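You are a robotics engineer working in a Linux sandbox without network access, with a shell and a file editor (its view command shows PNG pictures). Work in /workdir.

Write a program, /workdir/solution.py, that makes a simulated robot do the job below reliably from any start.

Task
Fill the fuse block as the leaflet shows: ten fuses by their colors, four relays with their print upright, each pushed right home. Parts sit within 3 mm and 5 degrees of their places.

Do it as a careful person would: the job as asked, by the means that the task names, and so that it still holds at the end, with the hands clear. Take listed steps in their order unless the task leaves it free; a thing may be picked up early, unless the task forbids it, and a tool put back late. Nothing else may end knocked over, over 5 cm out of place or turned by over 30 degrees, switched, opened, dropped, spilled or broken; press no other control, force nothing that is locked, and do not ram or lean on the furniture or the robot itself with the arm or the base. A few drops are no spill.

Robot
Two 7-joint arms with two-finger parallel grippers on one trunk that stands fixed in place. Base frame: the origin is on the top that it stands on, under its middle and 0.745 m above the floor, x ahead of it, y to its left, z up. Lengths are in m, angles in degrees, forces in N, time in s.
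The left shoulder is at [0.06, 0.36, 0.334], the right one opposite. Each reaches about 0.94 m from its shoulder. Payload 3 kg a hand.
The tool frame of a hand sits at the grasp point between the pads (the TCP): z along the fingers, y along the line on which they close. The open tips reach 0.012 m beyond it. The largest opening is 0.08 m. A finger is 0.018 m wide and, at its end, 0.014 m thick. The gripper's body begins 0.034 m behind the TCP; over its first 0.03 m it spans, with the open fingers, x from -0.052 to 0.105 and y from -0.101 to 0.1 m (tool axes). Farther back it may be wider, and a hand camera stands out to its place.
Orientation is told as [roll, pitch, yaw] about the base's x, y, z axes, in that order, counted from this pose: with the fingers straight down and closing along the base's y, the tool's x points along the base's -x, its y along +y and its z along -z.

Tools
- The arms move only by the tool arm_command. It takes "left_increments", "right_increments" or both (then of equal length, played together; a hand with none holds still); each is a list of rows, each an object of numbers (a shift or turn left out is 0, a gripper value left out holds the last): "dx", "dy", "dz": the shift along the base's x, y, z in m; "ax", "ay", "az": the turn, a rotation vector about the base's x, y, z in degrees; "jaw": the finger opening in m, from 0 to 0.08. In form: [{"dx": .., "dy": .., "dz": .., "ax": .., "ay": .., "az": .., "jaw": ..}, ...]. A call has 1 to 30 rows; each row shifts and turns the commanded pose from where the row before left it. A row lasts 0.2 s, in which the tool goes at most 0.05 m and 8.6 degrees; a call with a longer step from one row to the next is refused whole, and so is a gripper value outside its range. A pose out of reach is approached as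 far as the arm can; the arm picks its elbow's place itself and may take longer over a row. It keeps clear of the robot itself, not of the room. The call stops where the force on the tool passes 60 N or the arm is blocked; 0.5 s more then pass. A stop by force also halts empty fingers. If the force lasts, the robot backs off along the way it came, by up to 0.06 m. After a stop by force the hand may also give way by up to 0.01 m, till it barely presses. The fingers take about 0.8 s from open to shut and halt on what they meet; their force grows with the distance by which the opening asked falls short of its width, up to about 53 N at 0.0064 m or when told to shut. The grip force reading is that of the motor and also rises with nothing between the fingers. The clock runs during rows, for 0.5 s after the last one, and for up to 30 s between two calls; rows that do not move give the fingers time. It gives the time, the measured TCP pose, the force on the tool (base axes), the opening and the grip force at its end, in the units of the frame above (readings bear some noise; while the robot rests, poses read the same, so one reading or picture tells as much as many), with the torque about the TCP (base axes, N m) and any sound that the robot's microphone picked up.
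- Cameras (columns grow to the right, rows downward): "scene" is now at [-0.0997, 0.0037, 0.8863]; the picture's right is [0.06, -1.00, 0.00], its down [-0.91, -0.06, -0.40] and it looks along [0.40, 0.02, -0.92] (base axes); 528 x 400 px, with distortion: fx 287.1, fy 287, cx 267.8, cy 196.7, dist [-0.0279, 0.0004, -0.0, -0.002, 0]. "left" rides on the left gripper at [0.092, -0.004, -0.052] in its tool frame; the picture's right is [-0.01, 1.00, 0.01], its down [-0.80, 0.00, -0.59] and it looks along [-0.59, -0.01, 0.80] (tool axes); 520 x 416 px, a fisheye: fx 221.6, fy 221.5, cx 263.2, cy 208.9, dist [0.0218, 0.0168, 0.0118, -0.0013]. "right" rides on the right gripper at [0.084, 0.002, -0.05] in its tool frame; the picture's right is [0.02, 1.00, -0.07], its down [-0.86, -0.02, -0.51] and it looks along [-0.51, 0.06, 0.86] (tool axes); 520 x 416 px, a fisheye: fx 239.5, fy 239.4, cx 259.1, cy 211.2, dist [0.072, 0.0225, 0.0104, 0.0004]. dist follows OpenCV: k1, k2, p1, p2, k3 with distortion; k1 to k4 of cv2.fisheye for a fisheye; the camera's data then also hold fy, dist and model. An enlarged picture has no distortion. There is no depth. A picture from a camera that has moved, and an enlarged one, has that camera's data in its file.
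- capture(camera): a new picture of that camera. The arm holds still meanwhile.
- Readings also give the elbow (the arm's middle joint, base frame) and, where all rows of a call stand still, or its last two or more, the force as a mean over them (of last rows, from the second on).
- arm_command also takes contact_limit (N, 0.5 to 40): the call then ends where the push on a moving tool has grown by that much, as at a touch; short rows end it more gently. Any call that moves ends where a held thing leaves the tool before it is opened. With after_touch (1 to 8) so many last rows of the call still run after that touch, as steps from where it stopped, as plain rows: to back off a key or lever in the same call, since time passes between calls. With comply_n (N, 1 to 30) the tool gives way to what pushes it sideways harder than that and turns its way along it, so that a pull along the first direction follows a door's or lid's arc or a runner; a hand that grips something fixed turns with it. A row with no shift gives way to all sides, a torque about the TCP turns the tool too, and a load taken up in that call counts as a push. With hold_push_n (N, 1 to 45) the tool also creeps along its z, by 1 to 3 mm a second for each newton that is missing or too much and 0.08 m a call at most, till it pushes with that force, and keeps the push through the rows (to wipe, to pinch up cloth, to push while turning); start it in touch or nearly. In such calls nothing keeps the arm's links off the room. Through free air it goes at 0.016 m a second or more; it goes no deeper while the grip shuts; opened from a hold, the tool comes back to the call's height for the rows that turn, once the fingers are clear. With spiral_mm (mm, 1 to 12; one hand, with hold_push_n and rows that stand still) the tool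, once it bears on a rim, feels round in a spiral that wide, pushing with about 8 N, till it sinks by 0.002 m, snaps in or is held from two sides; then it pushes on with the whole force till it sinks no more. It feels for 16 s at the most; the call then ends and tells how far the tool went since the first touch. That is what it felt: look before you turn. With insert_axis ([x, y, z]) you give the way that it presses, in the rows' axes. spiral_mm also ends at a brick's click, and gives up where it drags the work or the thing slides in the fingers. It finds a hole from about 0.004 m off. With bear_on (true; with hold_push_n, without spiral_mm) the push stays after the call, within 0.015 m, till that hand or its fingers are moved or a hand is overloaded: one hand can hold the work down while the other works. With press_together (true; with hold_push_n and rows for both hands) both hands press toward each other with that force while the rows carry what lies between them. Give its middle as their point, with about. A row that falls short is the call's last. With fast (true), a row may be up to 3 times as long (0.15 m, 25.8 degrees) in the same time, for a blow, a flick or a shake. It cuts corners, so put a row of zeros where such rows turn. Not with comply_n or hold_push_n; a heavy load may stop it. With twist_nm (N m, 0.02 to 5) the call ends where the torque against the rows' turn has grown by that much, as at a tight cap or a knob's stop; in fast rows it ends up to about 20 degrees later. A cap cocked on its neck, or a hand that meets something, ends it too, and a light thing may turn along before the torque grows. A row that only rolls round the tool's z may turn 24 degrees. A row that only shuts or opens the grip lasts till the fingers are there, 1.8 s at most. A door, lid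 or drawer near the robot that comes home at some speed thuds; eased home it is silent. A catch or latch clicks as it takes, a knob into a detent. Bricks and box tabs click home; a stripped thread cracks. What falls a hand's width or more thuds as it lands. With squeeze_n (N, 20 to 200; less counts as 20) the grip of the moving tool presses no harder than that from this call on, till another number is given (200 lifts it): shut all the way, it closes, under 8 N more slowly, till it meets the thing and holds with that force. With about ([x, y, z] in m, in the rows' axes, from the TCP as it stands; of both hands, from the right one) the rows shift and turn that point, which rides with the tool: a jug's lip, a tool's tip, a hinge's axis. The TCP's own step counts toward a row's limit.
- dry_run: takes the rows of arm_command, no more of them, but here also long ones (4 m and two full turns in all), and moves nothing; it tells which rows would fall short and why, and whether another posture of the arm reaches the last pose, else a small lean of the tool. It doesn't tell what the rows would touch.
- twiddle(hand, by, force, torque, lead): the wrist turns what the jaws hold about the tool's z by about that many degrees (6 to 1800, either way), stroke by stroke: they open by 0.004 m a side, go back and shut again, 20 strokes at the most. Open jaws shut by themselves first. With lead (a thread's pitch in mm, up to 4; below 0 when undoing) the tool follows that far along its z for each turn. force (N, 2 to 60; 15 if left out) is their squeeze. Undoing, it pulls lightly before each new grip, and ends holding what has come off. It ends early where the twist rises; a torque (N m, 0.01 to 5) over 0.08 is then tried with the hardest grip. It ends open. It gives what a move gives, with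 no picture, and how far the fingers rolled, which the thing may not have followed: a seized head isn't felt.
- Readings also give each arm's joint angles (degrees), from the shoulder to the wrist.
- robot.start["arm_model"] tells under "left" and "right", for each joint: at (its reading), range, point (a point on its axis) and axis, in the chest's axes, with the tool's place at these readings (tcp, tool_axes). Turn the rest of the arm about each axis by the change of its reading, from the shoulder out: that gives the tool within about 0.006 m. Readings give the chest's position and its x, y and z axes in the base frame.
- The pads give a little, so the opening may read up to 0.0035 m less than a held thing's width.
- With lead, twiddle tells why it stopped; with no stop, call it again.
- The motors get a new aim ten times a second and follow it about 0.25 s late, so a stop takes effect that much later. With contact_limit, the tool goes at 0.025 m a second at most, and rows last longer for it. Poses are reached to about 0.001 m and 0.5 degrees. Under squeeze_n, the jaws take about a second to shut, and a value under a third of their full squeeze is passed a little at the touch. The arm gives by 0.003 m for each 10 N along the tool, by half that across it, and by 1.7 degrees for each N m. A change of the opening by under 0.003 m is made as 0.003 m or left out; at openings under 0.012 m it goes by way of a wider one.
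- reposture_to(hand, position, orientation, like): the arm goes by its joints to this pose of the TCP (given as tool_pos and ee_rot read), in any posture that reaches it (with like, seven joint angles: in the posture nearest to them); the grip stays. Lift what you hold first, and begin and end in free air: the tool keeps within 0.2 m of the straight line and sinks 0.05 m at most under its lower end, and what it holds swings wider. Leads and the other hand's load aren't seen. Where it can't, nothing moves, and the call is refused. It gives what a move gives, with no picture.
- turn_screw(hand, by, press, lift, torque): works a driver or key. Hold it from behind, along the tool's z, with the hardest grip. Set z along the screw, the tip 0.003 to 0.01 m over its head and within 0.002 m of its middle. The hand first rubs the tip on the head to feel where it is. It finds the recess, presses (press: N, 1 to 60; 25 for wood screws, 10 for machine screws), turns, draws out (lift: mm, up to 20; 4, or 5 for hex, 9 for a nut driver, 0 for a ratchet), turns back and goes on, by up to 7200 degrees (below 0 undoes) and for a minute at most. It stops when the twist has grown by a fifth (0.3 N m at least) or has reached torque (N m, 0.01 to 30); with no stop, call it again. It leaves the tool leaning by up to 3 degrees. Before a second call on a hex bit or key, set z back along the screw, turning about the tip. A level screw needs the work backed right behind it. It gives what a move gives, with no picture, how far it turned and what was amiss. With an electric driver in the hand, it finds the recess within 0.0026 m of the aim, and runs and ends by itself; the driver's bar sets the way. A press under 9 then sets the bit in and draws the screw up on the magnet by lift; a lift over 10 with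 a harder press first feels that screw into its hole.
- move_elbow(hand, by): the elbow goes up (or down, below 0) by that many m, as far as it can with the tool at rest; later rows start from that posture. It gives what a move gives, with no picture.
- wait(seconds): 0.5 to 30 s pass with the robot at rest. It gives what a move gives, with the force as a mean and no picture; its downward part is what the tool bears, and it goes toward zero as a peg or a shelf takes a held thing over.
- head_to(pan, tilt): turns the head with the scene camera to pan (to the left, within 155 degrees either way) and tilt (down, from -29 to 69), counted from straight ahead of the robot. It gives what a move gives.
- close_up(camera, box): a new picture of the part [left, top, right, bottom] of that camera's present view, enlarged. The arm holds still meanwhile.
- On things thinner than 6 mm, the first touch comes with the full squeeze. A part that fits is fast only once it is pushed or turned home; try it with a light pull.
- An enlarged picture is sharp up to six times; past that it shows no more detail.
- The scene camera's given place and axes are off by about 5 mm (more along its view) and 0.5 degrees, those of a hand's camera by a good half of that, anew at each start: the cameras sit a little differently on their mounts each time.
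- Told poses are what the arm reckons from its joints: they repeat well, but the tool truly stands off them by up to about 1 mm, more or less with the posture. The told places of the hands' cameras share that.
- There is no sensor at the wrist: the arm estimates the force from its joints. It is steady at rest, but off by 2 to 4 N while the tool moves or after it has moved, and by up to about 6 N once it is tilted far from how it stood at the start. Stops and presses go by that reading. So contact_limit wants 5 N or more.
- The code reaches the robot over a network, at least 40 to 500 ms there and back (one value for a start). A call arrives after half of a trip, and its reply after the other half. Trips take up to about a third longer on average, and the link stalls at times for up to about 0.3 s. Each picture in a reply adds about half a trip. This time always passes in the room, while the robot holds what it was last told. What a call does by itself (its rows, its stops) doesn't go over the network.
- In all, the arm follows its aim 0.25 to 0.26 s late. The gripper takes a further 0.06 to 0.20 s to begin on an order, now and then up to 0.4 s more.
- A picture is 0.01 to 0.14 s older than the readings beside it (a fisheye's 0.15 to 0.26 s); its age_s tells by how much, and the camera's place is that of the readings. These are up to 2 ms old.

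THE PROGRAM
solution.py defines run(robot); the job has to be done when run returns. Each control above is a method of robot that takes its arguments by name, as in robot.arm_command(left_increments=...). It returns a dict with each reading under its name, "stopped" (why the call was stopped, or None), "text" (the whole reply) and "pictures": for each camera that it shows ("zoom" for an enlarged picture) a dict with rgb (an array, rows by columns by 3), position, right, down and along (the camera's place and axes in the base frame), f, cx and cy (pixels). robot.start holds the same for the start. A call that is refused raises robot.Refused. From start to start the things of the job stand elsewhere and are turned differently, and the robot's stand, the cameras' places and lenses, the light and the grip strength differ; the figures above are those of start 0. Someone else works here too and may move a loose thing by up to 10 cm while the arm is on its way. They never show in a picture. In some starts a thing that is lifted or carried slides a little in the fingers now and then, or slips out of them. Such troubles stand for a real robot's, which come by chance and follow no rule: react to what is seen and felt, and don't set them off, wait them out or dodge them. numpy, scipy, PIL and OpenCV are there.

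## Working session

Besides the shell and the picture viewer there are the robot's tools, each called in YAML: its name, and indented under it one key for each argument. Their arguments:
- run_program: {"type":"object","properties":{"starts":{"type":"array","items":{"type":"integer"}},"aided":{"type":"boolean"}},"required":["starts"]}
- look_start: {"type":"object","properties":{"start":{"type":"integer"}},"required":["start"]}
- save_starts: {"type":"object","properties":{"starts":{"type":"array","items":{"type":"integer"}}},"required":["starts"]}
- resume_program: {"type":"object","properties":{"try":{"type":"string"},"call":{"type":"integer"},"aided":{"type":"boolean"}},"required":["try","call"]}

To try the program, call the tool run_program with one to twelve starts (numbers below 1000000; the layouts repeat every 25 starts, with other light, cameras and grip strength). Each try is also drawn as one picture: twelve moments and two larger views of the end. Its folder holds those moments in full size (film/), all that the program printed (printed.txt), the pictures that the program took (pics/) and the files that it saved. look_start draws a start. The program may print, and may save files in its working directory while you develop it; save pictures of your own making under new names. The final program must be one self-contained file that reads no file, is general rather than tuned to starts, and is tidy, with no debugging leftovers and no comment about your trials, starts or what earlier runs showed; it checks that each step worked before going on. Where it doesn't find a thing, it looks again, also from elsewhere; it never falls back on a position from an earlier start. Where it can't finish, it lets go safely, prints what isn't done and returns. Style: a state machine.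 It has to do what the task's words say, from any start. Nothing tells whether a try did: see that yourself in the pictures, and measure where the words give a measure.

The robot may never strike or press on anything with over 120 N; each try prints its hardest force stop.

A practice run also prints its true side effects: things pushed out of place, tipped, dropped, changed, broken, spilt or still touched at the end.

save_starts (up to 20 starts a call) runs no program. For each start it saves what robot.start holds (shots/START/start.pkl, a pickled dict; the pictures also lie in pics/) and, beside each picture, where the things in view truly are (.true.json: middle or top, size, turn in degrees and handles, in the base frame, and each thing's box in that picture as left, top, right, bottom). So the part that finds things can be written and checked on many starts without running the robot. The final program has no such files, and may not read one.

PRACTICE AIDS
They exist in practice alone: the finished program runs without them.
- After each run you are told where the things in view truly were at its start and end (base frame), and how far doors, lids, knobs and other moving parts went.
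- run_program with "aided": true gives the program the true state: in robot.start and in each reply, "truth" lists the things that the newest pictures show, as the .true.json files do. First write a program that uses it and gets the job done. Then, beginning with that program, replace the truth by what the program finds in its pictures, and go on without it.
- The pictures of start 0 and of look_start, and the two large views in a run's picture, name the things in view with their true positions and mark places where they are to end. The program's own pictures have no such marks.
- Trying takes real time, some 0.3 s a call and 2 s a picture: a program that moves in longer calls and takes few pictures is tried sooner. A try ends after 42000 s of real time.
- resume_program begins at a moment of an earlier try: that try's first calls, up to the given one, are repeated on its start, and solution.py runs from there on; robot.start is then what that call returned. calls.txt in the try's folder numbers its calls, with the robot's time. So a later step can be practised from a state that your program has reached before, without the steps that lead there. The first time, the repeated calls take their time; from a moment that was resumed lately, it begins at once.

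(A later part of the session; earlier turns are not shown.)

```bash
cd /workdir; cat dev/src/d_rig.py; cat dev/x_sides.py; cat dev/zf.py
```

```text
# ---------------------------------------------------------------- the robot

PARKED = {hand: Pose([0.3, 0.62 * SIDE[hand], 0.36], hand_axes(0)) for hand in HANDS}


def rows_between(start, target, step, jaw=None):
    distance, angle = start.gap(target)
    count = int(np.clip(np.ceil(max(distance / step, angle / 7)), 1, 30))
    change = np.r_[target.p - start.p, rotvec(target.R @ start.R.T)] / count
    row = dict(zip(("dx", "dy", "dz", "ax", "ay", "az"), change.tolist()))
    if jaw is not None:
        row["jaw"] = float(jaw)
    return [row] * count


def winding_way(start, goal, clear, aims):
    """Grow a tree of clear ways from either end toward each of the aims. Where the trees meet, return the way, shortened."""
    trees = [[[start]], [[goal]]]
    for aim in aims:
        for tree, other in (trees, trees[::-1]):
            way = min(tree, key=lambda way: np.linalg.norm(way[-1] - aim))
            steps = (way[-1] + share * (aim - way[-1]) for share in (1, 0.5, 0.25, 0.1))
            if (via := next((step for step in steps if clear([way[-1], step])), None)) is None:
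                continue
            tree.append(way + [via])
            rest = min(other, key=lambda way: np.linalg.norm(way[-1] - via))
            if clear([via, rest[-1]]):
                way, kept = (tree[-1] + rest[::-1])[::1 if tree is trees[0] else -1], [0]
                while kept[-1] < len(way) - 1:
                    kept.append(max(i for i in range(kept[-1] + 1, len(way)) if i == kept[-1] + 1 or clear([way[kept[-1]], way[i]])))
                return [way[i] for i in kept]
    return None


class Rig:
    """Moves the arms clear of each other and of the known obstacles, and takes pictures."""

    def __init__(self, robot):
        self.robot = robot
        self.now = start = robot.start
        chest = Pose(start["chest position"], np.array(start["chest axes"]).T)
        self.chain = {h: Chain(start["arm_model"][h], chest) for h in HANDS}
        self.mount = {h: Mount(start["pictures"][h], self.pose(h)) for h in HANDS}
        self.aim = {h: self.pose(h) for h in HANDS}
        self.obstacles, self.bulky = list(TRUNK), []
        self.floor = 0.1
        self.snaps = 0
        self.dead_ends = {h: [] for h in HANDS}
        self.trail = {h: [] for h in HANDS}
        self.random = np.random.default_rng(0)
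        self.parked = {h: self.postures(h, [[PARKED[h]]])[0][1] for h in HANDS}

    def call(self, name, **arguments):
        try:
            reply = getattr(self.robot, name)(**arguments)
        except self.robot.Refused as refusal:
            raise NoWay(f"{name} was refused: {refusal}") from refusal
        if "left_tool_pos" in reply:
            self.now = reply
        for line in reply["text"].splitlines():
            self.snaps += line.startswith("heard") and ("snap" in line or "click" in line)
            if "leant on" in line:
                print("Warning:", line)
        return reply

    def pose(self, hand):
        roll, pitch, yaw = self.now[hand + "_ee_rot"]
        return Pose(self.now[hand + "_tool_pos"], hand_axes(yaw, pitch, roll))

    def joints(self, hand):
        return np.array(self.now[hand + "_joint angles"], float)

    def opening(self, hand):
        return self.now[hand + "_opening"]

    def capture(self, hand):
        return Picture(self.call("capture", camera=hand)["pictures"][hand], self.mount[hand])

    def zoom(self, hand, points):
        """An enlarged picture that holds these points."""
        mount = self.mount[hand]
        size = np.array(mount.lens.rgb.shape[1::-1])
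        uv = mount.lens.pixels(points, self.pose(hand) @ mount.told @ mount.error)
        low = np.clip(uv.min(0), 0, size - 24)
        high = np.clip(uv.max(0), low + 24, size)
        reply = self.call("close_up", camera=hand, box=[int(v) for v in (*low, *high)])
        return Picture(reply["pictures"]["zoom"], mount)

    def slide(self, hand, target, step=0.03, jaw=None, **options):
        """Move the tool in a straight line, by step a row."""
        reply = self.call("arm_command", **{hand + "_increments": rows_between(self.aim[hand], target, step, jaw)}, **options)
        distance, angle = self.pose(hand).gap(target)
        arrived = not reply["stopped"] and "hold_push_n" not in options and distance < 4 * MM and angle < 2
        self.aim[hand] = target if arrived else self.pose(hand)
        return arrived

    def move(self, hand, target, step=0.03, jaw=None):
        """Slide the tool, and see that it arrives."""
        for _ in range(2):
            if self.slide(hand, target, step, jaw):
                return
            if self.now["stopped"]:
                raise Trouble(self.now["stopped"])
        raise NoWay(f"the {hand} hand falls short")

    def jaw(self, hand, width, squeeze=200):
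        self.call("arm_command", **{hand + "_increments": [{"jaw": float(width)}, {}]}, squeeze_n=squeeze)

    def nudge(self, hand, step):
        """Shift the aim by a small step, whether or not the tool can follow, and let the arm settle."""
        reply = self.call("arm_command", **{hand + "_increments": rows_between(Pose(), Pose(step), 1) + [{}, {}]})
        self.aim[hand] = self.pose(hand) if reply["stopped"] else self.aim[hand].shifted(step)

    def push(self, hand, force, lowest=0.0):
        """Press down till a part snaps, the push reaches force or the tool the height lowest; ease off and return the last push.

        The arm flexes sideways under the push, which would jam the part, so each step gives way to that load."""
        rest, load, snaps = np.array(self.now[hand + "_ft_force"]) * [1, 1, 0], np.zeros(3), self.snaps
        for _ in range(round(0.45 * force)):
            self.nudge(hand, np.r_[0.2 * load[:2], -2] * MM)
            load = self.now[hand + "_ft_force"] - rest
            if self.now["stopped"] or self.snaps > snaps or load[2] > force or self.pose(hand).p[2] < lowest:
                break
        self.slide(hand, self.pose(hand), 5 * MM)
        return load[2]

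    def has_play(self, hand):
        """Whether the tool follows a small move to either side, as it can't while it holds a part whose pins are in."""
        across, places = self.pose(hand).R[:, 1], []
        for step in (3, -6, 3):
            self.nudge(hand, step * MM * across)
            places.append(self.pose(hand).p @ across)
        log('PLAY %.1f' % ((places[0] - places[1]) / MM))  # DEV
        return places[0] - places[1] > 2.3 * MM

    def clearance(self, hand, q, floor, other=None, travelling=True):
        """For postures q: the least distance to the obstacles, the other arm and, for the hand, the height floor.

        When it isn't travelling, the gripper may be near things: the planner checks that with a finer model."""
        chain, mate = self.chain[hand], self.chain[OTHER[hand]]
        balls = chain.balls(q)
        moving = chain.link >= 3
        coarse = moving & (travelling | (chain.radius > 0.04))
        mate_balls = mate.balls(self.joints(OTHER[hand]) if other is None else other)
        mate_radius = mate.radius + 0.06 * (mate.link == 2) + (0.06 if travelling else 0.025) * (mate.link == 0)
        lowest = np.where(chain.link == 7, floor, max(floor, self.floor - 0.04)) + chain.radius
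        gaps = [chain.own_gap(balls) - (0.03 if travelling else 0.015),
                ball_gap(balls[:, moving], chain.radius[moving], mate_balls, mate_radius),
                (balls[:, moving, 2] - lowest[moving]).min(1)]
        gaps += [(box.distance(balls[:, coarse]) - chain.radius[coarse]).min(1) for box in self.obstacles + self.bulky]
        return np.min(gaps, 0)

    def postures(self, hand, routes, other=None, floor=-1.0):
        """For each route (a few poses in a row) the cost and the best posture at its first pose; cost inf if none."""
        chain = self.chain[hand]
        seeds = np.array([np.vstack([self.joints(hand), chain.seeds(route[-1].p)]) for route in routes])
        owner = np.repeat(np.arange(len(routes)), seeds.shape[1])
        q = seeds.reshape(-1, 7)
        cost = np.zeros(len(q))
        for leg in range(-1, -len(routes[0]) - 1, -1):
            before = q
            q, good = chain.solve(np.array([r[leg].p for r in routes])[owner],
                                  np.array([r[leg].R for r in routes])[owner], q, straight=leg < -1)
            travelling = leg == -len(routes[0])
            if travelling:
                good &= (q[:, 3] < 160) | (q[:, 2] > -60)
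            swing = abs(q - before).max(1) * (leg < -1)
            good &= swing < 75
            q, owner, cost, swing = q[good], owner[good], cost[good], swing[good]
            if not len(q):
                break
            gap = self.clearance(hand, q, floor, other, travelling)
            room = np.minimum(q - chain.low - JOINT_MARGIN[0], chain.high - JOINT_MARGIN[1] - q)
            strain = (np.clip(1 - room / 20, 0, 1) ** 2).sum(1) + 2 * np.clip(1 - gap / 0.04, 0, 1) ** 2
            strain += (np.maximum(swing - 20, 0) / 40) ** 2
            cost = np.maximum(cost, np.where(gap > 0.008, strain, np.inf))
        cost = cost + (q[:, 2] / 110) ** 2 + (q[:, 4] / 170) ** 2 + abs(q - self.joints(hand)).max(1, initial=0) / 400
        cost = cost + sum(5.0 * (abs(q - posture).max(1) < 20) for posture in self.dead_ends[hand])
        best = [(np.inf, None)] * len(routes)
        for index in np.argsort(-cost):
            if np.isfinite(cost[index]):
                best[owner[index]] = (float(cost[index]), q[index])
        return best

    def path(self, hand, goal):
        """Postures from the present one to goal, with clear straight lines between them."""
        chain, start = self.chain[hand], self.joints(hand)
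        low, high = chain.low + JOINT_MARGIN[0], chain.high - JOINT_MARGIN[1]
        ends = np.minimum(self.clearance(hand, np.array([start, goal]), self.floor - 0.015), 0.015) - 0.003

        def clear(way):
            q = np.vstack([np.linspace(a, b, int(abs(b - a).max() / 2.5) + 2) for a, b in zip(way, way[1:])])
            need = np.minimum(ends[0] + abs(q - start).max(1) / 4000, ends[1] + abs(q - goal).max(1) / 4000)
            return (self.clearance(hand, q, self.floor - 0.015) > np.minimum(need, 0.012)).all()

        if clear([start, goal]):
            return [start, goal]
        for spread, shares in itertools.product((8, 16, 30, 50), ([0.5], [0.2, 0.8])):
            middle = start + np.array(shares)[:, None] * (goal - start)
            vias = np.clip(middle + self.random.normal(0, spread, (150, len(shares), 7)), low, high)
            gap = self.clearance(hand, vias.reshape(-1, 7), self.floor).reshape(150, -1).min(1)
            stray = np.linalg.norm(chain.tools(vias.reshape(-1, 7))[0].reshape(150, -1, 3) - chain.tools(middle)[0], axis=-1).max(1)
            for index in np.argsort(0.15 * stray - np.minimum(gap, 0.06))[:25]:
                if gap[index] > 0.012 and stray[index] < 0.35 and clear([start, *vias[index], goal]):
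                    return [start, *vias[index], goal]
        aims = self.random.uniform(np.minimum(start, goal) - 45, np.maximum(start, goal) + 45, (500, 7))
        if way := winding_way(start, goal, clear, [*self.trail[hand][::-1], *np.clip(aims, low, high)]):
            return way
        raise NoWay(f"the {hand} arm has no clear way")

    def leg(self, hand, a, b, end=None):
        """Go from posture a to b, in halves unless the way is short and nearly straight. end is the tool's exact pose at b."""
        tips, axes = self.chain[hand].tools(np.linspace(a, b, 11))
        end = end or Pose(tips[-1], axes[-1])
        bulge = np.linalg.norm(tips - np.linspace(tips[0], tips[-1], 11), axis=1).max()
        swing = abs(b - a).max()
        if swing < 120 and bulge < 0.12 and tips[:, 2].min() > min(tips[0, 2], tips[-1, 2]) - 0.03:
            with suppress(NoWay):
                return self.reposture(hand, end, b)
            if swing < 15:
                self.move(hand, end)
                if abs(self.joints(hand) - b).max() > 15:
                    raise NoWay(f"the {hand} arm strays from its way")
                return
        self.leg(hand, a, (a + b) / 2)
        self.leg(hand, (a + b) / 2, b, end)

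    def reposture(self, hand, pose, posture):
        angles, before = Rotation.from_matrix(pose.R @ FINGERS_DOWN).as_euler("xyz", degrees=True), self.joints(hand)
        reply = self.call("reposture_to", hand=hand, position=pose.p.tolist(), orientation=angles.tolist(),
                          like=posture.tolist())
        self.trail[hand] = self.trail[hand][-30:] + [before]
        distance, angle = self.pose(hand).gap(pose)
        if reply["stopped"] or distance > 6 * MM or angle > 3:
            self.aim[hand] = self.pose(hand)
            self.dead_ends[hand].append(posture)
            raise Trouble(f"the {hand} arm stopped on its way: {reply['stopped']}")
        self.aim[hand] = pose

    def travel(self, hand, target, posture=None):
        """Go to a pose through free air, by the joints."""
        if posture is None:
            posture = self.postures(hand, [[target]])[0][1]
        if posture is None:
            raise NoWay(f"the {hand} arm can't reach its place")
        way = self.path(hand, posture)
        for a, b in zip(way, way[1:]):
            self.leg(hand, a, b, target if b is posture else None)

    def approach(self, hand, route, posture):
        """Travel to the start of a route, in a posture from which the robot itself expects to get along it and back."""
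        poses = route + route[-2::-1]
        there_and_back = [row for a, b in zip(poses, poses[1:]) for row in rows_between(a, b, 0.05)]
        for _ in range(3):
            self.travel(hand, route[0], posture)
            if "fall short" not in self.call("dry_run", **{hand + "_increments": there_and_back})["text"]:
                return
            self.dead_ends[hand].append(posture)
            posture = self.postures(hand, [route])[0][1]
            if posture is None:
                break
        raise NoWay(f"the {hand} arm would fall short")

    def park(self, hand):
        if self.pose(hand).gap(PARKED[hand])[0] > 0.01:
            self.travel(hand, PARKED[hand], self.parked[hand])

    def view(self, hand, eye, target, yaw):
        """Bring a hand's camera to eye, or as near as the arm allows, and point it at target."""
        home = unit((self.chain[hand].point[0] - eye) * [1, 1, 0])
        options = grid((0, 1, 2, 3, 4, -1, -2), (0, 1, 2), (0, 1, -1))
        poses = [self.mount[hand].tool_for(eye + 0.06 * (back * home + rise * UP), target, yaw + 25 * twist)
                 for back, rise, twist in options]
        detour = abs(options).sum(1)
        order, choices = np.argsort(detour, kind="stable"), []
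        for batch, enough in zip(np.split(order, [1, 6, 18]), (1.5, 2.5, 3.5, np.inf)):
            found = self.postures(hand, [[poses[i]] for i in batch], floor=self.floor - 0.03)
            choices += [(cost + detour[i], i, posture) for i, (cost, posture) in zip(batch, found)]
            choices.sort(key=lambda choice: choice[0])
            while choices and choices[0][0] < enough:
                _, index, posture = choices.pop(0)
                try:
                    return self.travel(hand, poses[index], posture)
                except NoWay:
                    pass
        raise NoWay(f"the {hand} camera can't get a view")

import re
class R2(Rig):
    def __init__(s, robot):
        s.robot = robot; s.mount = {}; s.now = robot.start; s.aim = {h: s.pose(h) for h in HANDS}; s.snaps = 0
def run(robot):
    rig = R2(robot); h = min(HANDS, key=lambda h: rig.pose(h).p[2]); top = Pose([0.3492, -0.5235, rig.aim[h].p[2] - 6.4 * MM], rig.aim[h].R); out = []
    job = Job.__new__(Job); job.rig = rig; plan = Plan(0, h, top); height = 6.4 * MM
    for k in range(14):
        n = rig.snaps; log('== PRESS relay'); job.push_by_sides(plan, relay_shape(0.95), height); out.append('%.1f:%d' % (height / MM, rig.snaps - n)); log('== PULL relay')
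        if rig.snaps == n: break
        grip = top.shifted(-0.013 * UP); rig.slide(h, grip, 4 * MM); rig.jaw(h, 0)
        for i in range(16):
            rig.nudge(h, 2 * MM * UP)
            if rig.pose(h).p[2] > grip.p[2] + 0.005: break
        rig.slide(h, grip.shifted(0.0085 * UP), 4 * MM); rig.push(h, 14); rig.jaw(h, 0.036); rig.slide(h, top.shifted(0.02 * UP), 0.01)
        rig.jaw(h, 0); height = job.lower(h, top.shifted(-7 * MM * UP)) - 7 * MM
        if not 3 * MM < height < 9 * MM: break
    rig.slide(h, top.shifted(0.03 * UP), 0.01); _print(*out, height)
import re,sys
a,b=(int(sys.argv[2]),int(sys.argv[3])) if len(sys.argv)>2 else (0,1e9); po=None
for l in open(f'/workdir/runs/{sys.argv[1]}/log.txt'):
    m=re.match(r'\s+#(\d+) \S+ (\S+) (\w) (\[.*?\]) (\[.*?\]) (\S+) (\[.*?\]) (\[.*?\])(.*)',l)
    if m and a<=int(m[1])<=b:
        p,f,o=eval(m[4]),eval(m[7]),float(m[6])*1e3
        if po is None or abs(o-po)>2: print('\n#%s o%.1f:'%(m[1],o),end=' ')
        po=o; s=re.search(r'limit at (\d+)',m[9]); print('%.1f/%.0f%s%s'%(p[2]*1e3,f[2],'S'*('snap' in m[9]),'!'+s[1] if s else ''),end=' ')
```

```bash
cd /workdir; cd dev; python zf.py 057_start4002; echo; head -c 5000 ../runs/057_start4002/log.txt; cat devlog.py; ls ../runs/057_start4002 | head -30
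```

```text
#1 o0.0: 76.6/-0 
#2 o36.9: 76.5/-0 64.7/1 
#4 o26.0: 64.9/1 64.9/7 64.8/13 64.5/16 63.8/19 62.1/20 60.0/20 59.3/24 56.0/20 53.8/19 54.1/2 
#15 o36.9: 54.1/1 64.3/-0 
#17 o26.0: 64.3/0 64.3/6 64.3/12 64.1/16 63.3/18 61.6/19 59.6/19 59.2/23 55.8/19 53.9/19 54.4/2 
#28 o36.9: 54.4/0 64.5/-0 
#30 o26.0: 64.5/0 64.5/3 64.5/12 64.3/14 63.5/18 62.1/20 60.3/20 59.7/24 59.2/28 54.2/20 53.6/26 54.0/3 
#42 o37.2: 54.0/1 64.5/-0 
#44 o26.0: 64.4/-0 64.4/6 64.4/12 64.2/13 63.8/18 61.9/19 60.0/19 59.6/24 56.2/19 53.7/18 54.2/2 
#55 o37.2: 54.1/0 96.9/0 
== PRESS relay
   #1 917.3 arm_c r [0.3492, -0.5239, 0.0766] [0.0, 0.1, -0.9] 0.0 [1.2, 2.2, -0.1] [-31, 2, 1, 167, 0, 10, -28]  
   #2 918.7 arm_c r [0.3491, -0.5239, 0.0765] [0.0, 0.1, -0.9] 0.0369 [1.3, 2.2, -0.1] [-31, 2, 1, 167, 0, 10, -28]  
   #3 920.2 arm_c r [0.3492, -0.5239, 0.0647] [0.0, 0.1, -0.8] 0.0369 [1.2, 0.4, 0.9] [-30, 5, 1, 167, -1, 7, -27]  
   #4 921.7 arm_c r [0.3493, -0.5238, 0.0649] [0.0, 0.1, -0.9] 0.026 [1.4, 0.9, 1.2] [-31, 5, 1, 167, -1, 7, -27]  
   #5 923.0 arm_c r [0.3493, -0.5238, 0.0649] [0.0, 0.1, -0.9] 0.026 [-0.1, 1.4, 7.0] [-31, 5, 1, 167, -1, 8, -27]  
   #6 924.3 arm_c r [0.3494, -0.5239, 0.0648] [0.0, 0.2, -0.9] 0.026 [-1.3, 2.1, 12.8] [-30, 5, 1, 166, -1, 8, -27]  
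   #7 925.6 arm_c r [0.3498, -0.5237, 0.0645] [-0.1, 0.0, -0.8] 0.026 [-0.8, 0.9, 16.3] [-30, 5, 0, 167, -1, 7, -27]  
   #8 926.8 arm_c r [0.3502, -0.5242, 0.0638] [-0.2, -0.3, -0.9] 0.026 [0.9, 0.9, 18.9] [-31, 5, 1, 167, -1, 7, -27]  
   #9 928.1 arm_c r [0.3507, -0.5242, 0.0621] [-0.2, -0.3, -0.8] 0.026 [1.0, 1.1, 19.8] [-31, 6, 1, 166, -1, 6, -27]  
   #10 929.4 arm_c r [0.3506, -0.5241, 0.06] [-0.2, -0.2, -0.9] 0.026 [0.3, 1.4, 20.2] [-30, 6, 0, 166, -1, 6, -27]  
   #11 930.7 arm_c r [0.3503, -0.5242, 0.0593] [-0.3, -0.3, -0.9] 0.026 [-0.1, -0.2, 24.3] [-30, 6, 0, 166, -1, 6, -27]  
   #12 932.0 arm_c r [0.3495, -0.5239, 0.056] [-0.2, -0.3, -0.8] 0.026 [1.0, 1.4, 20.0] [-30, 7, 0, 166, -1, 5, -27]  
   #13 933.2 arm_c r [0.3494, -0.5241, 0.0538] [-0.2, -0.3, -0.8] 0.026 [0.7, 1.7, 19.0] [-30, 8, 0, 166, -1, 4, -27]  
   #14 934.3 arm_c r [0.3494, -0.5241, 0.0541] [-0.2, -0.3, -0.8] 0.026 [0.6, 1.4, 1.6] [-30, 8, 0, 166, -1, 5, -27]  
   #15 935.6 arm_c r [0.3494, -0.5241, 0.0541] [-0.2, -0.3, -0.8] 0.0369 [1.1, 0.9, 0.6] [-30, 8, 0, 166, -1, 5, -27]  
   #16 936.9 arm_c r [0.3493, -0.5236, 0.0643] [0.2, 0.0, -1.3] 0.0369 [0.2, 0.7, -0.1] [-31, 5, 1, 166, 0, 7, -28]  
   #17 938.1 arm_c r [0.3493, -0.5235, 0.0643] [0.2, 0.0, -1.3] 0.026 [0.4, 1.2, 0.0] [-31, 5, 1, 166, 0, 7, -28]  
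   #18 939.4 arm_c r [0.3494, -0.5235, 0.0643] [0.2, 0.1, -1.3] 0.026 [-1.3, 1.6, 5.9] [-31, 5, 1, 166, 0, 7, -28]  
   #19 940.7 arm_c r [0.3494, -0.5235, 0.0643] [0.2, 0.1, -1.3] 0.026 [-2.7, 2.4, 11.7] [-31, 5, 1, 166, 0, 7, -28]  
   #20 941.9 arm_c r [0.3494, -0.5237, 0.0641] [0.1, -0.2, -1.2] 0.026 [-0.6, 2.3, 15.8] [-31, 5, 1, 167, 0, 7, -28]  
   #21 943.2 arm_c r [0.3499, -0.5242, 0.0633] [0.0, -0.3, -1.2] 0.026 [-0.5, 1.4, 18.4] [-31, 5, 1, 167, 0, 7, -28]  
   #22 944.4 arm_c r [0.3501, -0.5244, 0.0616] [0.0, -0.4, -1.2] 0.026 [-0.2, 1.9, 19.0] [-31, 6, 1, 166, 0, 6, -28]  
   #23 945.7 arm_c r [0.3502, -0.5243, 0.0596] [0.0, -0.3, -1.3] 0.026 [-0.1, 1.8, 19.0] [-31, 6, 1, 166, 0, 6, -28]  
   #24 947.0 arm_c r [0.3501, -0.5243, 0.0592] [-0.1, -0.4, -1.3] 0.026 [-0.2, -0.1, 22.9] [-31, 6, 1, 166, 0, 6, -27]  
   #25 948.2 arm_c r [0.3498, -0.5241, 0.0558] [0.0, -0.3, -1.3] 0.0263 [-0.4, 2.2, 18.9] [-31, 7, 1, 166, 0, 5, -28]  
   #26 949.5 arm_c r [0.35, -0.5242, 0.0539] [0.0, -0.3, -1.3] 0.026 [0.2, 1.9, 19.1] [-31, 8, 1, 166, 0, 5, -28]  
   #27 950.5 arm_c r [0.35, -0.5242, 0.0544] [0.0, -0.3, -1.3] 0.026 [0.4, 1.5, 2.3] [-31, 8, 1, 166, 0, 5, -28]  
   #28 952.0 arm_c r [0.35, -0.5242, 0.0544] [0.0, -0.3, -1.3] 0.0369 [0.8, 1.2, 0.3] [-31, 8, 1, 166, 0, 5, -28]  
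   #29 953.3 arm_c r [0.3491, -0.5238, 0.0645] [0.0, -0.3, -1.3] 0.0369 [1.1, 0.6, -0.3] [-31, 5, 1, 167, 0, 7, -28]  
   #30 954.6 arm_c r [0.3491, -0.5237, 0.0645] [-0.3, 0.1, -1.3] 0.026 [0.8, 1.2, 0.1] [-30, 5, 0, 167, -2, 7, -26]  
   #31 955.9 arm_c r [0.3491, -0.5237, 0.0645] [-0.3, 0.1, -1.3] 0.026 [0.2, 1.3, 3.0] [-30, 5, 0, 167, -2, 7, -26]  
   #32 957.2 arm_c r [0.3491, -0.5237, 0.0645] [-0.3, 0.1, -1.3] 0.026 [-2.2, 2.5, 12.2] [-30, 5, 0, 167, -2, 7, -26]  
   #33 958.4 arm_c r [0.3494, -0.5237, 0.0643] [-0.4, 0.0, -1.3] 0.026 [-1.8, 0.7, 14.1] [-30, 5, 0, 167, -2, 7, -26]  
   #34 959.7 arm_c r [0.3499, -0.5243, 0.0635] [-0.1, -0.2, -1.2] 0.026 [-0.1, 2.7, 18.5] [-31, 5, 1, 166, -1, 7, -27]  
   #35 961.0 arm_c r [0.35, -0.5244, 0.0621] [-0.2, -0.3, -1.2] 0.026 [0.3, 1.9, 19.6] [-31, 6, 1, 166, -1, 6, -27]  
   #36 962.2 arm_c r [0.3502, -0.5242, 0.0603] [-0.2, -0.3, -1.2] 0.026 [1.4, 2.1, 19.9] [-31, 6, 1, 166, -1, 6, -27]  
   #37 963.5 arm_c r [0.3502, -0.5244, 0.0597] [-0.2, -0.2, -1.3] 0.026 [0.4, 1.2, 24.3] [-30, 6, 0, 166, -1, 6, -26]  
   #38 964.8 arm_c r [0.35, -0.5245, 0.0592] [-0.3, -0.3, -1.3] 0.026 [0.6, 0.3, 27.7] [-30, 7, 0, 166, -2, 5, -26]  
   #39 966.1 arm_c r [0.3498, -0.5242, 0.0542] [-0.2, -0.3, -1.2] 0.026 [1.8, 1.5, 20.0] [-30, 8, 0, 166, -1, 4, -26]  
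   #40 967.3 arm_c r [0.3496, -0.5241, 0.0536] [-0.2, -0.2, -1.2] 0.026 [-0.2, 2.6, 25.6] [-30, 8, 0, 166, -1, 4, -26]  
   #41 968.4 arm_c r [0.3496, -0.5241, 0.054] [-0.2, -0.2, -1.2] 0.026 [1.4, 0.9, 2.6] [-30, 8, 0, 166, -1, 5, -27]  
   #42 969.7 arm_c r [0.3496, -0.524, 0.054] [-0.2, -0.2, -1.2] 0.0372 [2.2, 0.3, 1.2] [-30, 8, 0, 166, -1, 5, -26]  
   #43 

# ---- DEV ONLY
import pickle, time
def log(*a):
    with open('log.txt', 'a') as f: _print(*a, file=f)
def _extra(o): return ' | '.join(l.replace('; the commanded pose is now the measured one','').replace('the force on the tool changed by as much as was asked','TOUCH').replace('(the readings are from after the stop)','').replace('tool went since the first touch','went') for l in o['text'].split('\n') if not l.startswith(('left_','right_','left joints','right joints','chest','head','time','stops so far')))
_call = Rig.call
_n = [0]; _t0 = time.time()
def _logged(self, name, **k):
    t0 = time.time()
    try: o = _call(self, name, **k)
    except Trouble as e:
        log('   REFUSED', name, e, {a: np.round(b, 3).tolist() for a, b in k.items() if a in ('position', 'orientation', 'like', 'box')}); raise
    _n[0] += 1
    h = k.get('hand') or k.get('camera') or ('left' if 'left_increments' in k else 'right')
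    if name in ('capture', 'close_up'):
        pic = list(o['pictures'].values())[0]
        pickle.dump(dict(pic=pic, hand=h, now={a: b for a, b in self.now.items() if a not in ('pictures', 'truth', 'arm_model')}, truth=o.get('truth'),
                         err={a: (m.error.p, m.error.R) for a, m in self.mount.items()}), open('p%04d.pkl' % _n[0], 'wb'))
        log('   #%d' % _n[0], name, h, k.get('box', ''), 'wall %d cpu %d' % (time.time() - _t0, time.process_time()))
    elif name == 'dry_run': log('   #%d dry' % _n[0], o['text'])
    else:
        log('   #%d %.1f' % (_n[0], o['time_s']), name[:5], h[0], o[h+'_tool_pos'], o[h+'_ee_rot'], o[h+'_opening'], o[h+'_ft_force'], [int(x) for x in o[h+'_joint angles']],
            'dq %.0f' % abs(np.array(k['like'])-o[h+'_joint angles']).max() if 'like' in k else '', _extra(o))
    return o
Rig.call = _logged
_print = print
def print(*a):
    log('PRINT', *a)
    if str(a[0]).startswith(('Done', 'Not done')): _print(*a)
MOST_SECONDS = 4200
def _plain(o):
    if isinstance(o, (list, tuple)): return [_plain(x) for x in o]
    if isinstance(o, Shape): return ('Shape', o.name)
    if isinstance(o, (Pose, Box, Block, Sheet, Seat, Part, Scene)): return (type(o).__name__, {k: _plain(v) for k, v in vars(o).items() if k != 'shapes'})
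    return o
_choose = Job.choose
def _saving(self):
    pickle.dump(dict(scene=_plain(self.scene), now={a: b for a, b in self.rig.now.items() if a not in ('pictures', 'truth')}, white={h: m.white for h, m in self.rig.mount.items()},
                     obstacles=_plain(self.rig.obstacles)), open('s%04d.pkl' % _n[0], 'wb'))
    if not getattr(self, '_saved', 0):
        self._saved = 1; pickle.dump(dict(self.rig.robot.start), open('start.pkl', 'wb'))
    return _choose(self)
Job.choose = _saving
calls.txt
film
film.png
log.txt
printed.txt
solution.py
```

```bash
cd /workdir/dev; for r in 055 056; do ls -d ../runs/${r}*; python zf.py ${r}_start4002 | cut -c1-420 | head -40; echo; done
```

```text
../runs/055_start4002

#1 o0.0: 72.6/7 72.5/13 72.4/18 71.6/22 71.4/25 71.0/30 70.8/34 66.5/5S!101 66.6/1 85.8/1 86.2/1 
#12 o35.9: 86.2/1 53.2/1 
#14 o26.0: 53.3/1 53.3/-8 53.7/-15 55.4/-17 65.2/-0 64.5/10 64.3/15 64.3/1 
#22 o35.9: 64.1/0 91.4/-1 86.2/0 
#25 o0.0: 86.0/0 77.9/3 77.7/6 77.0/10 76.3/14 75.6/16 73.3/17 72.5/20 71.7/23 71.4/28 70.7/31 66.7/2S!60 66.8/1 86.6/-1 86.5/0 
#40 o35.9: 86.5/0 53.1/2 
#42 o26.0: 53.1/2 53.1/-8 53.5/-15 55.9/-16 65.4/0 62.6/4 61.7/8 61.0/12 59.3/14 59.1/18 59.1/1 
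#53 o35.9: 59.1/1 91.1/0 85.8/1 
#56 o0.0: 85.9/1 72.4/1 72.4/3 72.4/6 72.4/9 72.4/11 72.4/14 72.2/17 71.9/19 71.9/19 71.8/22 71.5/25 71.0/27 70.8/30 70.5/33 70.5/33 66.6/0S!60 66.6/1 87.2/-0 87.0/0 
#76 o35.9: 86.9/0 53.5/1 
#78 o26.0: 53.6/1 53.6/-8 54.1/-17 56.8/-18 65.8/0 62.7/5 62.1/8 61.2/12 59.8/13 59.0/17 59.1/2 
#89 o36.1: 59.0/1 91.3/1 88.1/0 
#92 o0.0: 88.1/0 74.3/2 74.3/8 74.2/14 74.1/19 73.7/22 73.2/28 72.7/32 72.4/35 68.3/32S 68.4/1 88.5/0 86.5/0 
#105 o35.9: 86.4/0 53.4/-0 
#107 o26.0: 53.3/1 53.4/-9 53.8/-18 56.7/-18 65.2/-1 62.0/3 61.5/6 60.9/9 60.4/13 58.9/15 58.9/-1 
#118 o35.9: 58.8/-1 91.2/-0 86.0/0 
#121 o0.0: 86.1/0 72.3/3 72.2/7 72.2/13 72.1/18 71.6/23 71.2/26 70.9/30 70.5/34 66.5/28S 66.6/1 86.5/-1 86.5/-0 
#134 o35.9: 86.4/-0 53.3/1 
#136 o26.0: 53.3/1 53.3/-9 53.8/-16 56.6/-18 65.3/-0 63.0/4 62.3/8 61.4/12 60.0/13 59.6/17 59.4/1 
#147 o35.9: 59.4/0 91.4/1 86.7/2 
#150 o0.0: 86.7/2 72.4/1 72.4/4 72.4/7 72.3/10 72.3/12 72.2/15 72.2/18 71.9/20 71.8/20 71.6/22 71.3/25 71.4/28 71.1/30 71.0/31 70.5/33 66.7/25S 66.8/2 86.9/-0 86.8/0 
#170 o35.9: 86.7/0 53.7/0 
#172 o26.0: 53.7/1 53.7/-9 54.2/-17 55.9/-17 65.7/-2 63.1/4 62.2/8 61.1/11 60.0/12 59.7/16 59.7/-0 
#183 o35.9: 59.5/-0 91.6/-1 88.2/0 
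#186 o0.0: 88.3/0 74.2/2 74.1/7 74.1/12 73.9/18 73.6/23 73.1/27 72.7/33 72.3/36 68.5/1S!126 68.5/2 88.7/-1 86.7/-1 
#199 o35.9: 86.5/-1 53.6/1 
#201 o26.0: 53.6/1 53.6/-8 54.0/-16 56.7/-17 65.4/0 63.2/5 62.4/9 61.6/13 60.2/13 60.1/17 60.1/2 
#212 o35.9: 60.0/1 91.5/1 86.5/1 
#215 o0.0: 86.5/1 72.6/2 72.5/7 72.4/13 72.2/18 71.9/21 71.5/26 71.1/31 70.6/33 66.5/28S 66.6/2 86.7/-1 86.5/-1 
#228 o35.9: 86.5/-0 53.3/1 
#230 o26.0: 53.4/1 53.4/-9 53.8/-16 56.7/-17 65.5/0 62.7/5 62.2/8 61.1/13 59.7/13 59.5/17 59.5/1 
#241 o35.9: 59.4/1 91.4/-0 86.0/0 
#244 o0.0: 86.1/0 72.4/0 72.4/3 72.4/6 72.4/9 72.3/11 72.0/14 72.0/17 71.8/18 71.5/21 71.5/22 71.4/23 71.1/26 70.9/29 70.8/30 70.7/32 66.6/22S 66.7/1 86.4/0 86.3/0 
#264 o35.9: 86.8/1 53.9/-1 
#266 o26.0: 54.0/-0 54.0/-7 54.1/-16 56.6/-19 65.5/-1 64.0/6 63.2/10 62.6/13 61.0/15 61.0/1 
#276 o35.9: 60.9/0 91.5/-1 87.9/0 
#279 o0.0: 87.9/0 74.3/2 74.2/7 74.2/12 74.1/18 73.5/24 73.2/26 72.5/31 72.0/35 68.9/1S!74 68.7/1 88.3/0 85.9/-1 
#292 o35.9: 85.7/-1 52.0/2 
#294 o26.0: 52.0/2 52.1/-6 52.5/-16 55.8/-16 64.3/-0 61.4/4 60.4/7 59.6/10 59.1/14 59.8/6 

../runs/056_start4002

#1 o0.0: 72.6/7 72.5/13 72.4/18 71.6/22 71.2/26 70.9/31 66.6/25S 66.7/4 85.9/0 85.8/1 
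#11 o35.9: 85.7/1 52.5/0 
#13 o26.0: 52.5/0 52.5/-8 53.3/-18 56.4/-18 65.0/-1 61.7/2 61.0/7 60.2/10 59.4/14 58.1/13 57.4/19 57.4/4 
#25 o35.9: 57.4/0 90.8/-1 85.3/0 
#28 o0.0: 85.3/0 72.5/0 72.4/6 72.4/12 72.2/17 71.9/19 71.4/25 70.9/31 66.7/24S 67.0/3 85.8/-0 85.7/-1 
#40 o35.9: 85.6/-1 52.6/1 
#42 o26.0: 52.5/1 52.6/-8 53.0/-15 54.9/-17 64.5/-0 62.0/5 61.1/8 60.6/11 59.7/14 60.1/5 
#52 o36.1: 61.4/0 91.0/-0 85.7/2 
#55 o0.0: 85.7/2 74.0/1 73.3/1 73.1/7 72.9/13 72.2/17 71.8/21 71.3/26 70.8/31 
#64 o9.9: 67.1/2S!129 
#65 o0.0: 66.9/2 86.4/1 86.4/2 
#68 o35.9: 86.4/2 52.7/2 
#70 o26.0: 52.8/2 52.8/-7 53.1/-16 56.5/-17 64.7/1 61.9/5 61.2/9 60.5/11 58.7/13 58.2/18 58.3/5 
#81 o36.1: 58.2/1 90.2/-1 86.1/1 
#84 o0.0: 86.1/1 72.5/0 72.4/6 72.4/12 72.2/17 71.7/22 71.2/26 70.6/32 66.8/26S 66.9/4 85.6/0 85.6/1 
#96 o35.9: 85.5/1 52.1/1 
#98 o26.0: 51.9/1 52.0/-8 53.3/-17 55.9/-18 64.5/-0 61.8/5 60.7/6 59.8/11 59.1/14 57.6/16 57.6/4 
#109 o36.1: 57.6/1 90.7/-1 85.1/0 
#112 o0.0: 85.2/0 72.4/2 72.4/6 72.3/13 72.1/18 71.9/20 71.3/26 70.5/32 66.5/24S 66.6/4 86.0/-0 86.2/-0 
#124 o35.9: 86.1/-0 53.1/1 
#126 o26.0: 53.2/1 53.2/-5 53.3/-14 55.9/-17 65.1/0 62.8/7 62.3/10 61.5/13 60.1/15 60.1/5 
#136 o35.9: 59.1/1 90.7/-0 86.0/1 
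#139 o0.0: 85.9/1 72.3/1 72.2/7 72.2/13 72.1/18 71.7/23 71.2/27 70.9/32 66.7/5S!64 66.8/1 86.4/-0 86.6/0 
#151 o35.9: 86.4/0 53.1/1 
#153 o26.0: 53.2/1 53.2/-8 53.5/-16 55.6/-17 64.9/-0 64.5/9 64.4/15 64.5/0 
#161 o35.9: 64.2/-0 91.0/-0 86.1/0 
#164 o0.0: 86.1/0 75.5/3 74.9/7 74.1/11 72.4/12 72.3/15 71.9/21 71.2/26 70.8/29 66.6/24S 66.6/5 86.0/2 85.9/1 
#177 o35.9: 85.8/1 51.7/1 
#179 o26.0: 51.9/2 51.9/-7 52.4/-16 55.2/-17 64.0/1 63.5/9 63.3/14 62.8/19 62.6/4 
#188 o35.9: 61.5/2 90.1/0 84.8/1 
#191 o0.0: 84.8/1 77.2/-0 77.1/5 77.2/11 77.2/16 77.1/22 77.1/28 77.1/34 76.8/42 76.8/47 76.8/53 77.0/6 95.4/-1 85.3/1 
#205 o35.9: 85.4/1 52.3/1 
#207 o24.2: 55.5/10 55.5/4 57.6/-0 61.0/-0 59.7/0 57.9/0 56.0/0 55.7/5 55.7/8 55.6/14 55.6/19 55.5/2 
#219 o36.1: 55.2/2 90.3/-0 85.4/2 
#222 o0.0: 85.3/2 68.6/2 68.5/7 68.5/13 68.5/19 68.5/25 68.4/30 68.4/39 68.4/44 68.4/50 68.3/56 68.5/8 86.4/0 85.4/0 
#236 o35.9: 85.3/0 51.6/0 
#238 o24.2: 51.6/0 54.1/0 57.3/-0 60.5/-0 63.5/-1 59.3/1 57.3/2 55.6/2 53.5/2 51.6/1 51.3/6 51.1/13 51.2/7 
#251 o36.1: 51.3/1 89.9/1 84.6/1 
#254 o0.0: 84.5/1 68.6/1 68.5/6 68.4/12 68.4/18 68.3/24 68.3/30 68.5/35 68.4/44 68.4/50 68.2/54 65.8/1 86.6/0 85.6/1 
```

```bash
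cd /workdir/dev; head -c 1500 ../runs/057_start4002/calls.txt; echo; ls -d ../runs/039*; python zf.py 039_start1024 | cut -c1-330 | head -70; cat x_snap2.py
```

```text
1 1.5 s arm_command
2 3.1 s arm_command
3 4.1 s arm_command
4 5.0 s arm_command
5 6.8 s reposture_to
6 9.2 s reposture_to
7 9.3 s capture
8 12.2 s reposture_to
9 15.1 s reposture_to
10 15.3 s capture
11 24.2 s reposture_to
12 24.4 s capture
13 25.4 s close_up
14 29.4 s reposture_to
15 29.6 s close_up
16 33.5 s reposture_to
17 33.7 s close_up
18 36.4 s reposture_to
19 36.6 s close_up
20 40.2 s reposture_to
21 40.4 s close_up
22 44.7 s reposture_to
23 44.9 s close_up
24 48.5 s reposture_to
25 50.9 s reposture_to
26 52.7 s reposture_to
27 54.5 s reposture_to
28 57.1 s reposture_to
29 57.4 s close_up
30 60.1 s reposture_to
31 60.3 s close_up
32 63.4 s reposture_to
33 63.6 s close_up
34 68.5 s reposture_to
35 70.8 s reposture_to
36 72.7 s reposture_to
37 72.9 s close_up
38 73.2 s close_up
39 76.0 s reposture_to
40 76.3 s close_up
41 76.6 s close_up
42 78.3 s reposture_to
43 78.4 s close_up
44 78.7 s close_up
45 80.3 s reposture_to
46 80.5 s close_up
47 80.7 s close_up
48 82.4 s reposture_to
49 82.5 s close_up
50 82.8 s close_up
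51 85.1 s reposture_to
52 85.3 s close_up
53 85.5 s close_up
54 87.8 s reposture_to
55 87.9 s close_up
56 88.2 s close_up
57 90.3 s reposture_to
58 90.7 s close_up
59 90.9 s close_up
60 94.2 s reposture_to
61 97.0 s reposture_to
62 99.1 s reposture_to
63 99.2 s close_up
64 99.5 s close_up
65 101.8 s reposture_to
66 102.0 s close_up
67 102.3 s close_up
68 120.5 s reposture_to
69 123.1 s reposture_to
70 125.1 s reposture_to
71 125.2 s close_up
72 128.3 s repo
../runs/039_start1024

import re
def run(robot):
    b=B(robot); o=robot.start
    h=min(('left','right'),key=lambda h:o[h+'_tool_pos'][2])
    def cmd(rows,**k): return b.call('arm_command',**{h+'_increments':rows},**k)
    def F(): return np.array(b.last[h+'_ft_force'])
    def P(): return np.array(b.last[h+'_tool_pos'])
    def tr():
        o=robot.capture(camera=h); log('   truth',near(o,p0-[0,0,.02],.018))
    aim=[P()]; p0=P(); R=b.pose(h)[1]
    def go(d,n=1,still=2,**k):
        o=cmd([dict(dx=d[0]/n,dy=d[1]/n,dz=d[2]/n)]*n+[{}]*still,**k)
        aim[0]=P() if o['stopped'] else aim[0]+d
        return o
    def to(p,**k): return go(p-aim[0],max(1,int(np.ceil(np.linalg.norm(p-aim[0])/0.005))),**k)
    def push(tag,most=50):
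        load=np.zeros(3); tr=[]; rest=F()*[1,1,0]
        for i in range(22):
            o=go(np.r_[0.2*load[:2],-2]*1e-3); load=F()-rest; tr.append('%.1f/%.0f'%(P()[2]*1e3,load[2]))
            if o['stopped'] or 'snap' in o['text'] or load[2]>most: break
        log(tag,'snap' in o['text'],'PEAK',re.findall(r'limit at (\d+)',o['text']),' '.join(tr),b.last[h+'_finger_force'])
        to(P()); return 'snap' in o['text']
    def jaw(w,s=200): cmd([dict(jaw=w),{}],squeeze_n=s)
    def wiggle(d):
        c=aim[0]; out=[]
        for s in (1,-1,0):
            to(c+s*d*R[:,1]); out.append('%.1f/%.1f'%((P()-c)@R[:,1]*1e3,F()@R[:,1]))
        log('wiggle',d,out,P()[2])
    def pull():
        jaw(0.04); to(home); jaw(0); tr=[]
        for i in range(14):
            go(np.array([0,0,.002])); tr.append('%.1f/%.0f'%(P()[2]*1e3,F()[2]))
            if P()[2]>home[2]+.007: break
        log('    pull',' '.join(tr)); to(home+[0,0,.010]); to(home+[0,0,.006])
    st(b,h,'start'); tr(); push('grip'); home=P()+[0,0,.0005]; tr()
    for k in range(6):
        pull(); push('grip')
    for most in (24,24,20,20,16,16,12,12,8):
        pull(); push('gently %d'%most,most); tr(); wiggle(.003)
        jaw(.04); tr(); to(home+[0,0,.03]); tr(); jaw(0); to(home+[0,0,.018]); ok=push('tips'); to(home+[0,0,.03]); tr()
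        if not ok: return
```

```bash
cd /workdir/dev; cut -c1-260 ../runs/039_start1024/log.txt | head -70; cat x_snap.py; echo; cut -c1-260 ../runs/042*/log.txt | head -24
```

```text
first True PEAK ['78'] 69.1/6 68.5/11 68.1/15 66.3/18 66.3/22 66.0/25 65.6/29 65.3/32 64.7/35 64.2/38 61.1/1 29.5
    pull 62.0/-8 62.1/-15 65.0/-17 74.1/-0
squeeze 200 True PEAK ['107'] 69.3/8 68.8/12 68.1/14 66.8/16 66.6/20 66.3/23 65.5/28 65.2/31 64.8/36 64.3/38 61.0/0 28.9
    pull 61.9/-8 61.9/-16 71.8/-1
squeeze 200 True PEAK ['103'] 69.4/8 68.5/11 68.0/15 66.6/16 66.5/21 66.2/25 65.9/29 65.4/32 64.2/34 63.9/38 59.8/-2 29.5
    pull 62.5/-9 62.7/-17 71.9/-2
squeeze 200 True PEAK [] 69.8/7 69.2/11 68.7/14 67.2/17 67.2/20 66.7/24 66.1/29 65.6/32 64.4/34 64.2/35 57.2/24 28.9
    pull 62.2/-9 62.2/-19 71.8/0
squeeze 200 True PEAK ['68'] 71.7/14 71.7/18 71.6/22 67.4/14 67.1/19 67.1/24 66.1/27 65.7/29 64.5/31 64.1/34 60.2/1 28.7
    pull 62.5/-8 62.7/-15 65.3/-17 74.3/0
squeeze 20 True PEAK ['124'] 69.5/10 69.0/11 67.6/12 67.3/16 66.6/18 65.6/21 65.0/24 61.0/20 59.8/21 59.6/26 59.4/31 58.7/34 58.1/37 55.2/2 16.3
    pull 62.4/-10 62.4/-20 71.7/3
squeeze 20 True PEAK ['98'] 69.6/11 68.7/13 67.1/13 66.9/17 66.1/19 65.6/22 62.2/20 60.2/19 59.9/24 59.8/29 59.4/33 59.2/36 55.7/0 18.6
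    pull 61.9/-8 62.1/-16 64.9/-19 73.9/-1
squeeze 26 True PEAK [] 69.4/9 68.8/12 67.6/13 67.2/17 66.6/21 66.2/24 65.8/28 64.9/31 64.5/35 64.1/37 57.1/25 29.2
    pull 61.9/-10 62.1/-17 65.7/-18 74.2/0
squeeze 26 True PEAK [] 69.6/9 69.2/13 67.6/16 67.4/19 66.9/23 66.4/26 65.7/30 65.1/32 64.5/36 64.1/39 57.0/25 29.7
    pull 62.2/-8 62.4/-15 64.4/-16 73.9/-2
squeeze 32 True PEAK [] 69.6/11 69.3/14 67.9/15 67.7/19 67.3/22 66.9/26 66.1/28 65.3/30 64.4/32 64.0/36 58.2/28 29.6
    pull 62.7/-6 62.7/-14 65.0/-18 73.8/1
squeeze 32 True PEAK ['60'] 70.3/11 68.8/13 68.5/16 68.0/20 67.6/25 67.1/27 66.4/27 65.7/31 64.7/32 64.2/36 59.1/-2 29.2
    pull 63.5/-9 63.5/-18 72.3/3
squeeze 40 True PEAK [] 70.7/9 70.3/14 68.7/16 68.6/18 68.2/23 67.6/26 67.1/28 65.7/30 64.9/33 64.5/36 63.7/40 56.7/25 28.8
    pull 63.6/-10 63.7/-19 72.4/1
squeeze 40 True PEAK ['60'] 70.9/10 70.4/13 68.9/14 68.8/17 68.4/21 67.7/25 67.2/28 65.9/31 64.8/31 64.4/35 63.8/39 59.2/-2 29.0
    pull 63.2/-8 63.2/-19 66.5/-19 75.7/1
tips True PEAK [] 81.5/8 80.8/12 80.0/14 78.1/17 77.8/20 77.7/23 77.3/27 76.6/32 76.5/34 73.0/30 21.1
    pull 63.7/-6 63.8/-13 65.0/-18 75.4/-1
tips True PEAK [] 78.8/2 78.7/6 78.5/11 78.4/16 78.3/21 77.8/23 77.5/27 76.8/31 76.5/33 73.0/28 22.3
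    pull 63.3/-8 63.5/-17 72.9/2
tips True PEAK [] 79.3/3 79.2/8 79.0/13 78.9/15 78.2/19 77.9/24 77.3/26 76.8/30 76.7/33 73.0/28 21.6
    pull 63.2/-10 63.4/-17 66.5/-16 75.5/0
tips True PEAK ['61'] 81.9/10 81.1/13 80.3/15 78.5/16 78.4/20 77.7/22 77.2/27 76.7/31 76.6/34 73.1/2 0.6
    pull 62.1/-8 62.2/-16 63.2/-18 73.7/-1
tips False PEAK [] 83.3/15 83.3/19 83.3/23 83.2/28 83.2/33 83.2/38 83.2/42 83.2/46 83.2/51 22.6

import re
def run(robot):
    b=B(robot); o=robot.start
    h=min(('left','right'),key=lambda h:o[h+'_tool_pos'][2])
    def cmd(rows,**k): return b.call('arm_command',**{h+'_increments':rows},**k)
    def F(): return np.array(b.last[h+'_ft_force'])
    def P(): return np.array(b.last[h+'_tool_pos'])
    aim=[P()]
    def go(d,n=1,still=2,**k):
        o=cmd([dict(dx=d[0]/n,dy=d[1]/n,dz=d[2]/n)]*n+[{}]*still,**k)
        aim[0]=P() if o['stopped'] else aim[0]+d
        return o
    def to(p,**k): return go(p-aim[0],max(1,int(np.ceil(np.linalg.norm(p-aim[0])/0.005))),**k)
    def push(tag,dz=2):
        load=np.zeros(3); tr=[]
        for i in range(26):
            o=go(np.r_[0.2*load[:2],-dz]*1e-3); load=F()-[-2,-1,0]; tr.append('%.1f/%.0f'%(P()[2]*1e3,load[2]))
            if o['stopped'] or 'snap' in o['text'] or load[2]>50 or P()[2]<0.05: break
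        log(tag,'snap' in o['text'],'PEAK',re.findall(r'limit at (\d+)',o['text']),' '.join(tr),b.last[h+'_finger_force'])
        to(P())
    def jaw(w,s=200): cmd([dict(jaw=w),{}],squeeze_n=s)
    def pull():
        jaw(0.04); to(home); jaw(0); tr=[]
        for i in range(14):
            go(np.array([0,0,.003])); tr.append('%.1f/%.0f'%(P()[2]*1e3,F()[2]))
            if P()[2]>home[2]+.008: break
        log('    pull',' '.join(tr)); to(home+[0,0,.012]); to(home+[0,0,.006])
    push('first'); home=P()+[0,0,.001]
    for s in (200,200,200,200,20,20,26,26,32,32,40,40):
        pull(); jaw(0,s); push('squeeze %d'%s)
    for k in range(5):
        pull(); to(home+[0,0,.001]); to(P()); jaw(.04); to(home+[0,0,.03]); jaw(0); to(home+[0,0,.017]); push('tips'); to(home+[0,0,.03])

start 1663.8 [0.297, -0.4272, 0.0597] [1.4, -1.5, 89.2] 0.0265 [0.4, 0.9, 1.5] [-150, -23, 120, 158, -117, -23, 1] ['the right tool went since the first touch: [0.0004, -0.001, -0.0014]', 'stopped in row 1 (right hand): it sank and bears again, or is held from
   truth [([0.296, -0.424, 0.042], 0.0, 4)]
grip True PEAK [] 59.7/9 58.5/12 57.9/20 56.8/22 56.2/28 55.9/35 51.4/24 50.2
   truth [([0.296, -0.424, 0.034], -1.0, 2)]
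    pull 52.6/-3 52.6/-12 54.0/-16 59.2/-3
grip True PEAK [] 58.5/11 58.0/18 57.2/24 56.7/29 52.3/20 50.0
    pull 52.3/-7 52.5/-16 54.4/-16 59.5/-4
grip True PEAK [] 58.2/11 57.7/15 57.0/23 56.5/28 52.4/20 50.0
    pull 52.6/-3 52.6/-12 54.5/-15 59.1/-1
grip True PEAK [] 58.5/11 58.0/17 57.3/23 56.9/29 52.2/20 49.8
    pull 52.2/-9 52.4/-17 54.4/-18 59.3/-4
grip True PEAK [] 58.6/9 58.0/15 57.5/19 56.8/25 56.1/33 51.9/24 50.1
    pull 51.9/-9 52.1/-18 54.6/-17 58.8/-4 62.4/2
grip True PEAK [] 58.1/10 57.6/14 57.1/20 56.4/27 56.0/33 51.4/26 49.6
    pull 52.6/-5 52.6/-14 54.0/-18 56.1/-18 62.8/1
grip True PEAK [] 58.4/10 58.2/17 57.8/23 57.3/29 52.6/18 49.9
    pull 52.5/-4 52.6/-14 53.8/-18 55.9/-18 62.6/2
gently 24 False PEAK [] 58.5/10 58.2/15 57.4/21 57.1/27 50.6
   truth [([0.296, -0.423, 0.039], -1.0, 0)]
wiggle 0.003 ['0.3/-6.3', '-0.5/8.4', '-0.2/-0.9'] 0.0582
   truth [([0.296, -0.423, 0.04], -1.0, 0)]
   truth [([0.296, -0.423, 0.04], -1.0, 0)]
tips True PEAK [] 68.3/0 67.8/6 67.8/11 67.3/20 66.8/26 66.0/32 62.0/23 38.7
   truth [([0.296, -0.423, 0.034], -1.0, 1)]
```

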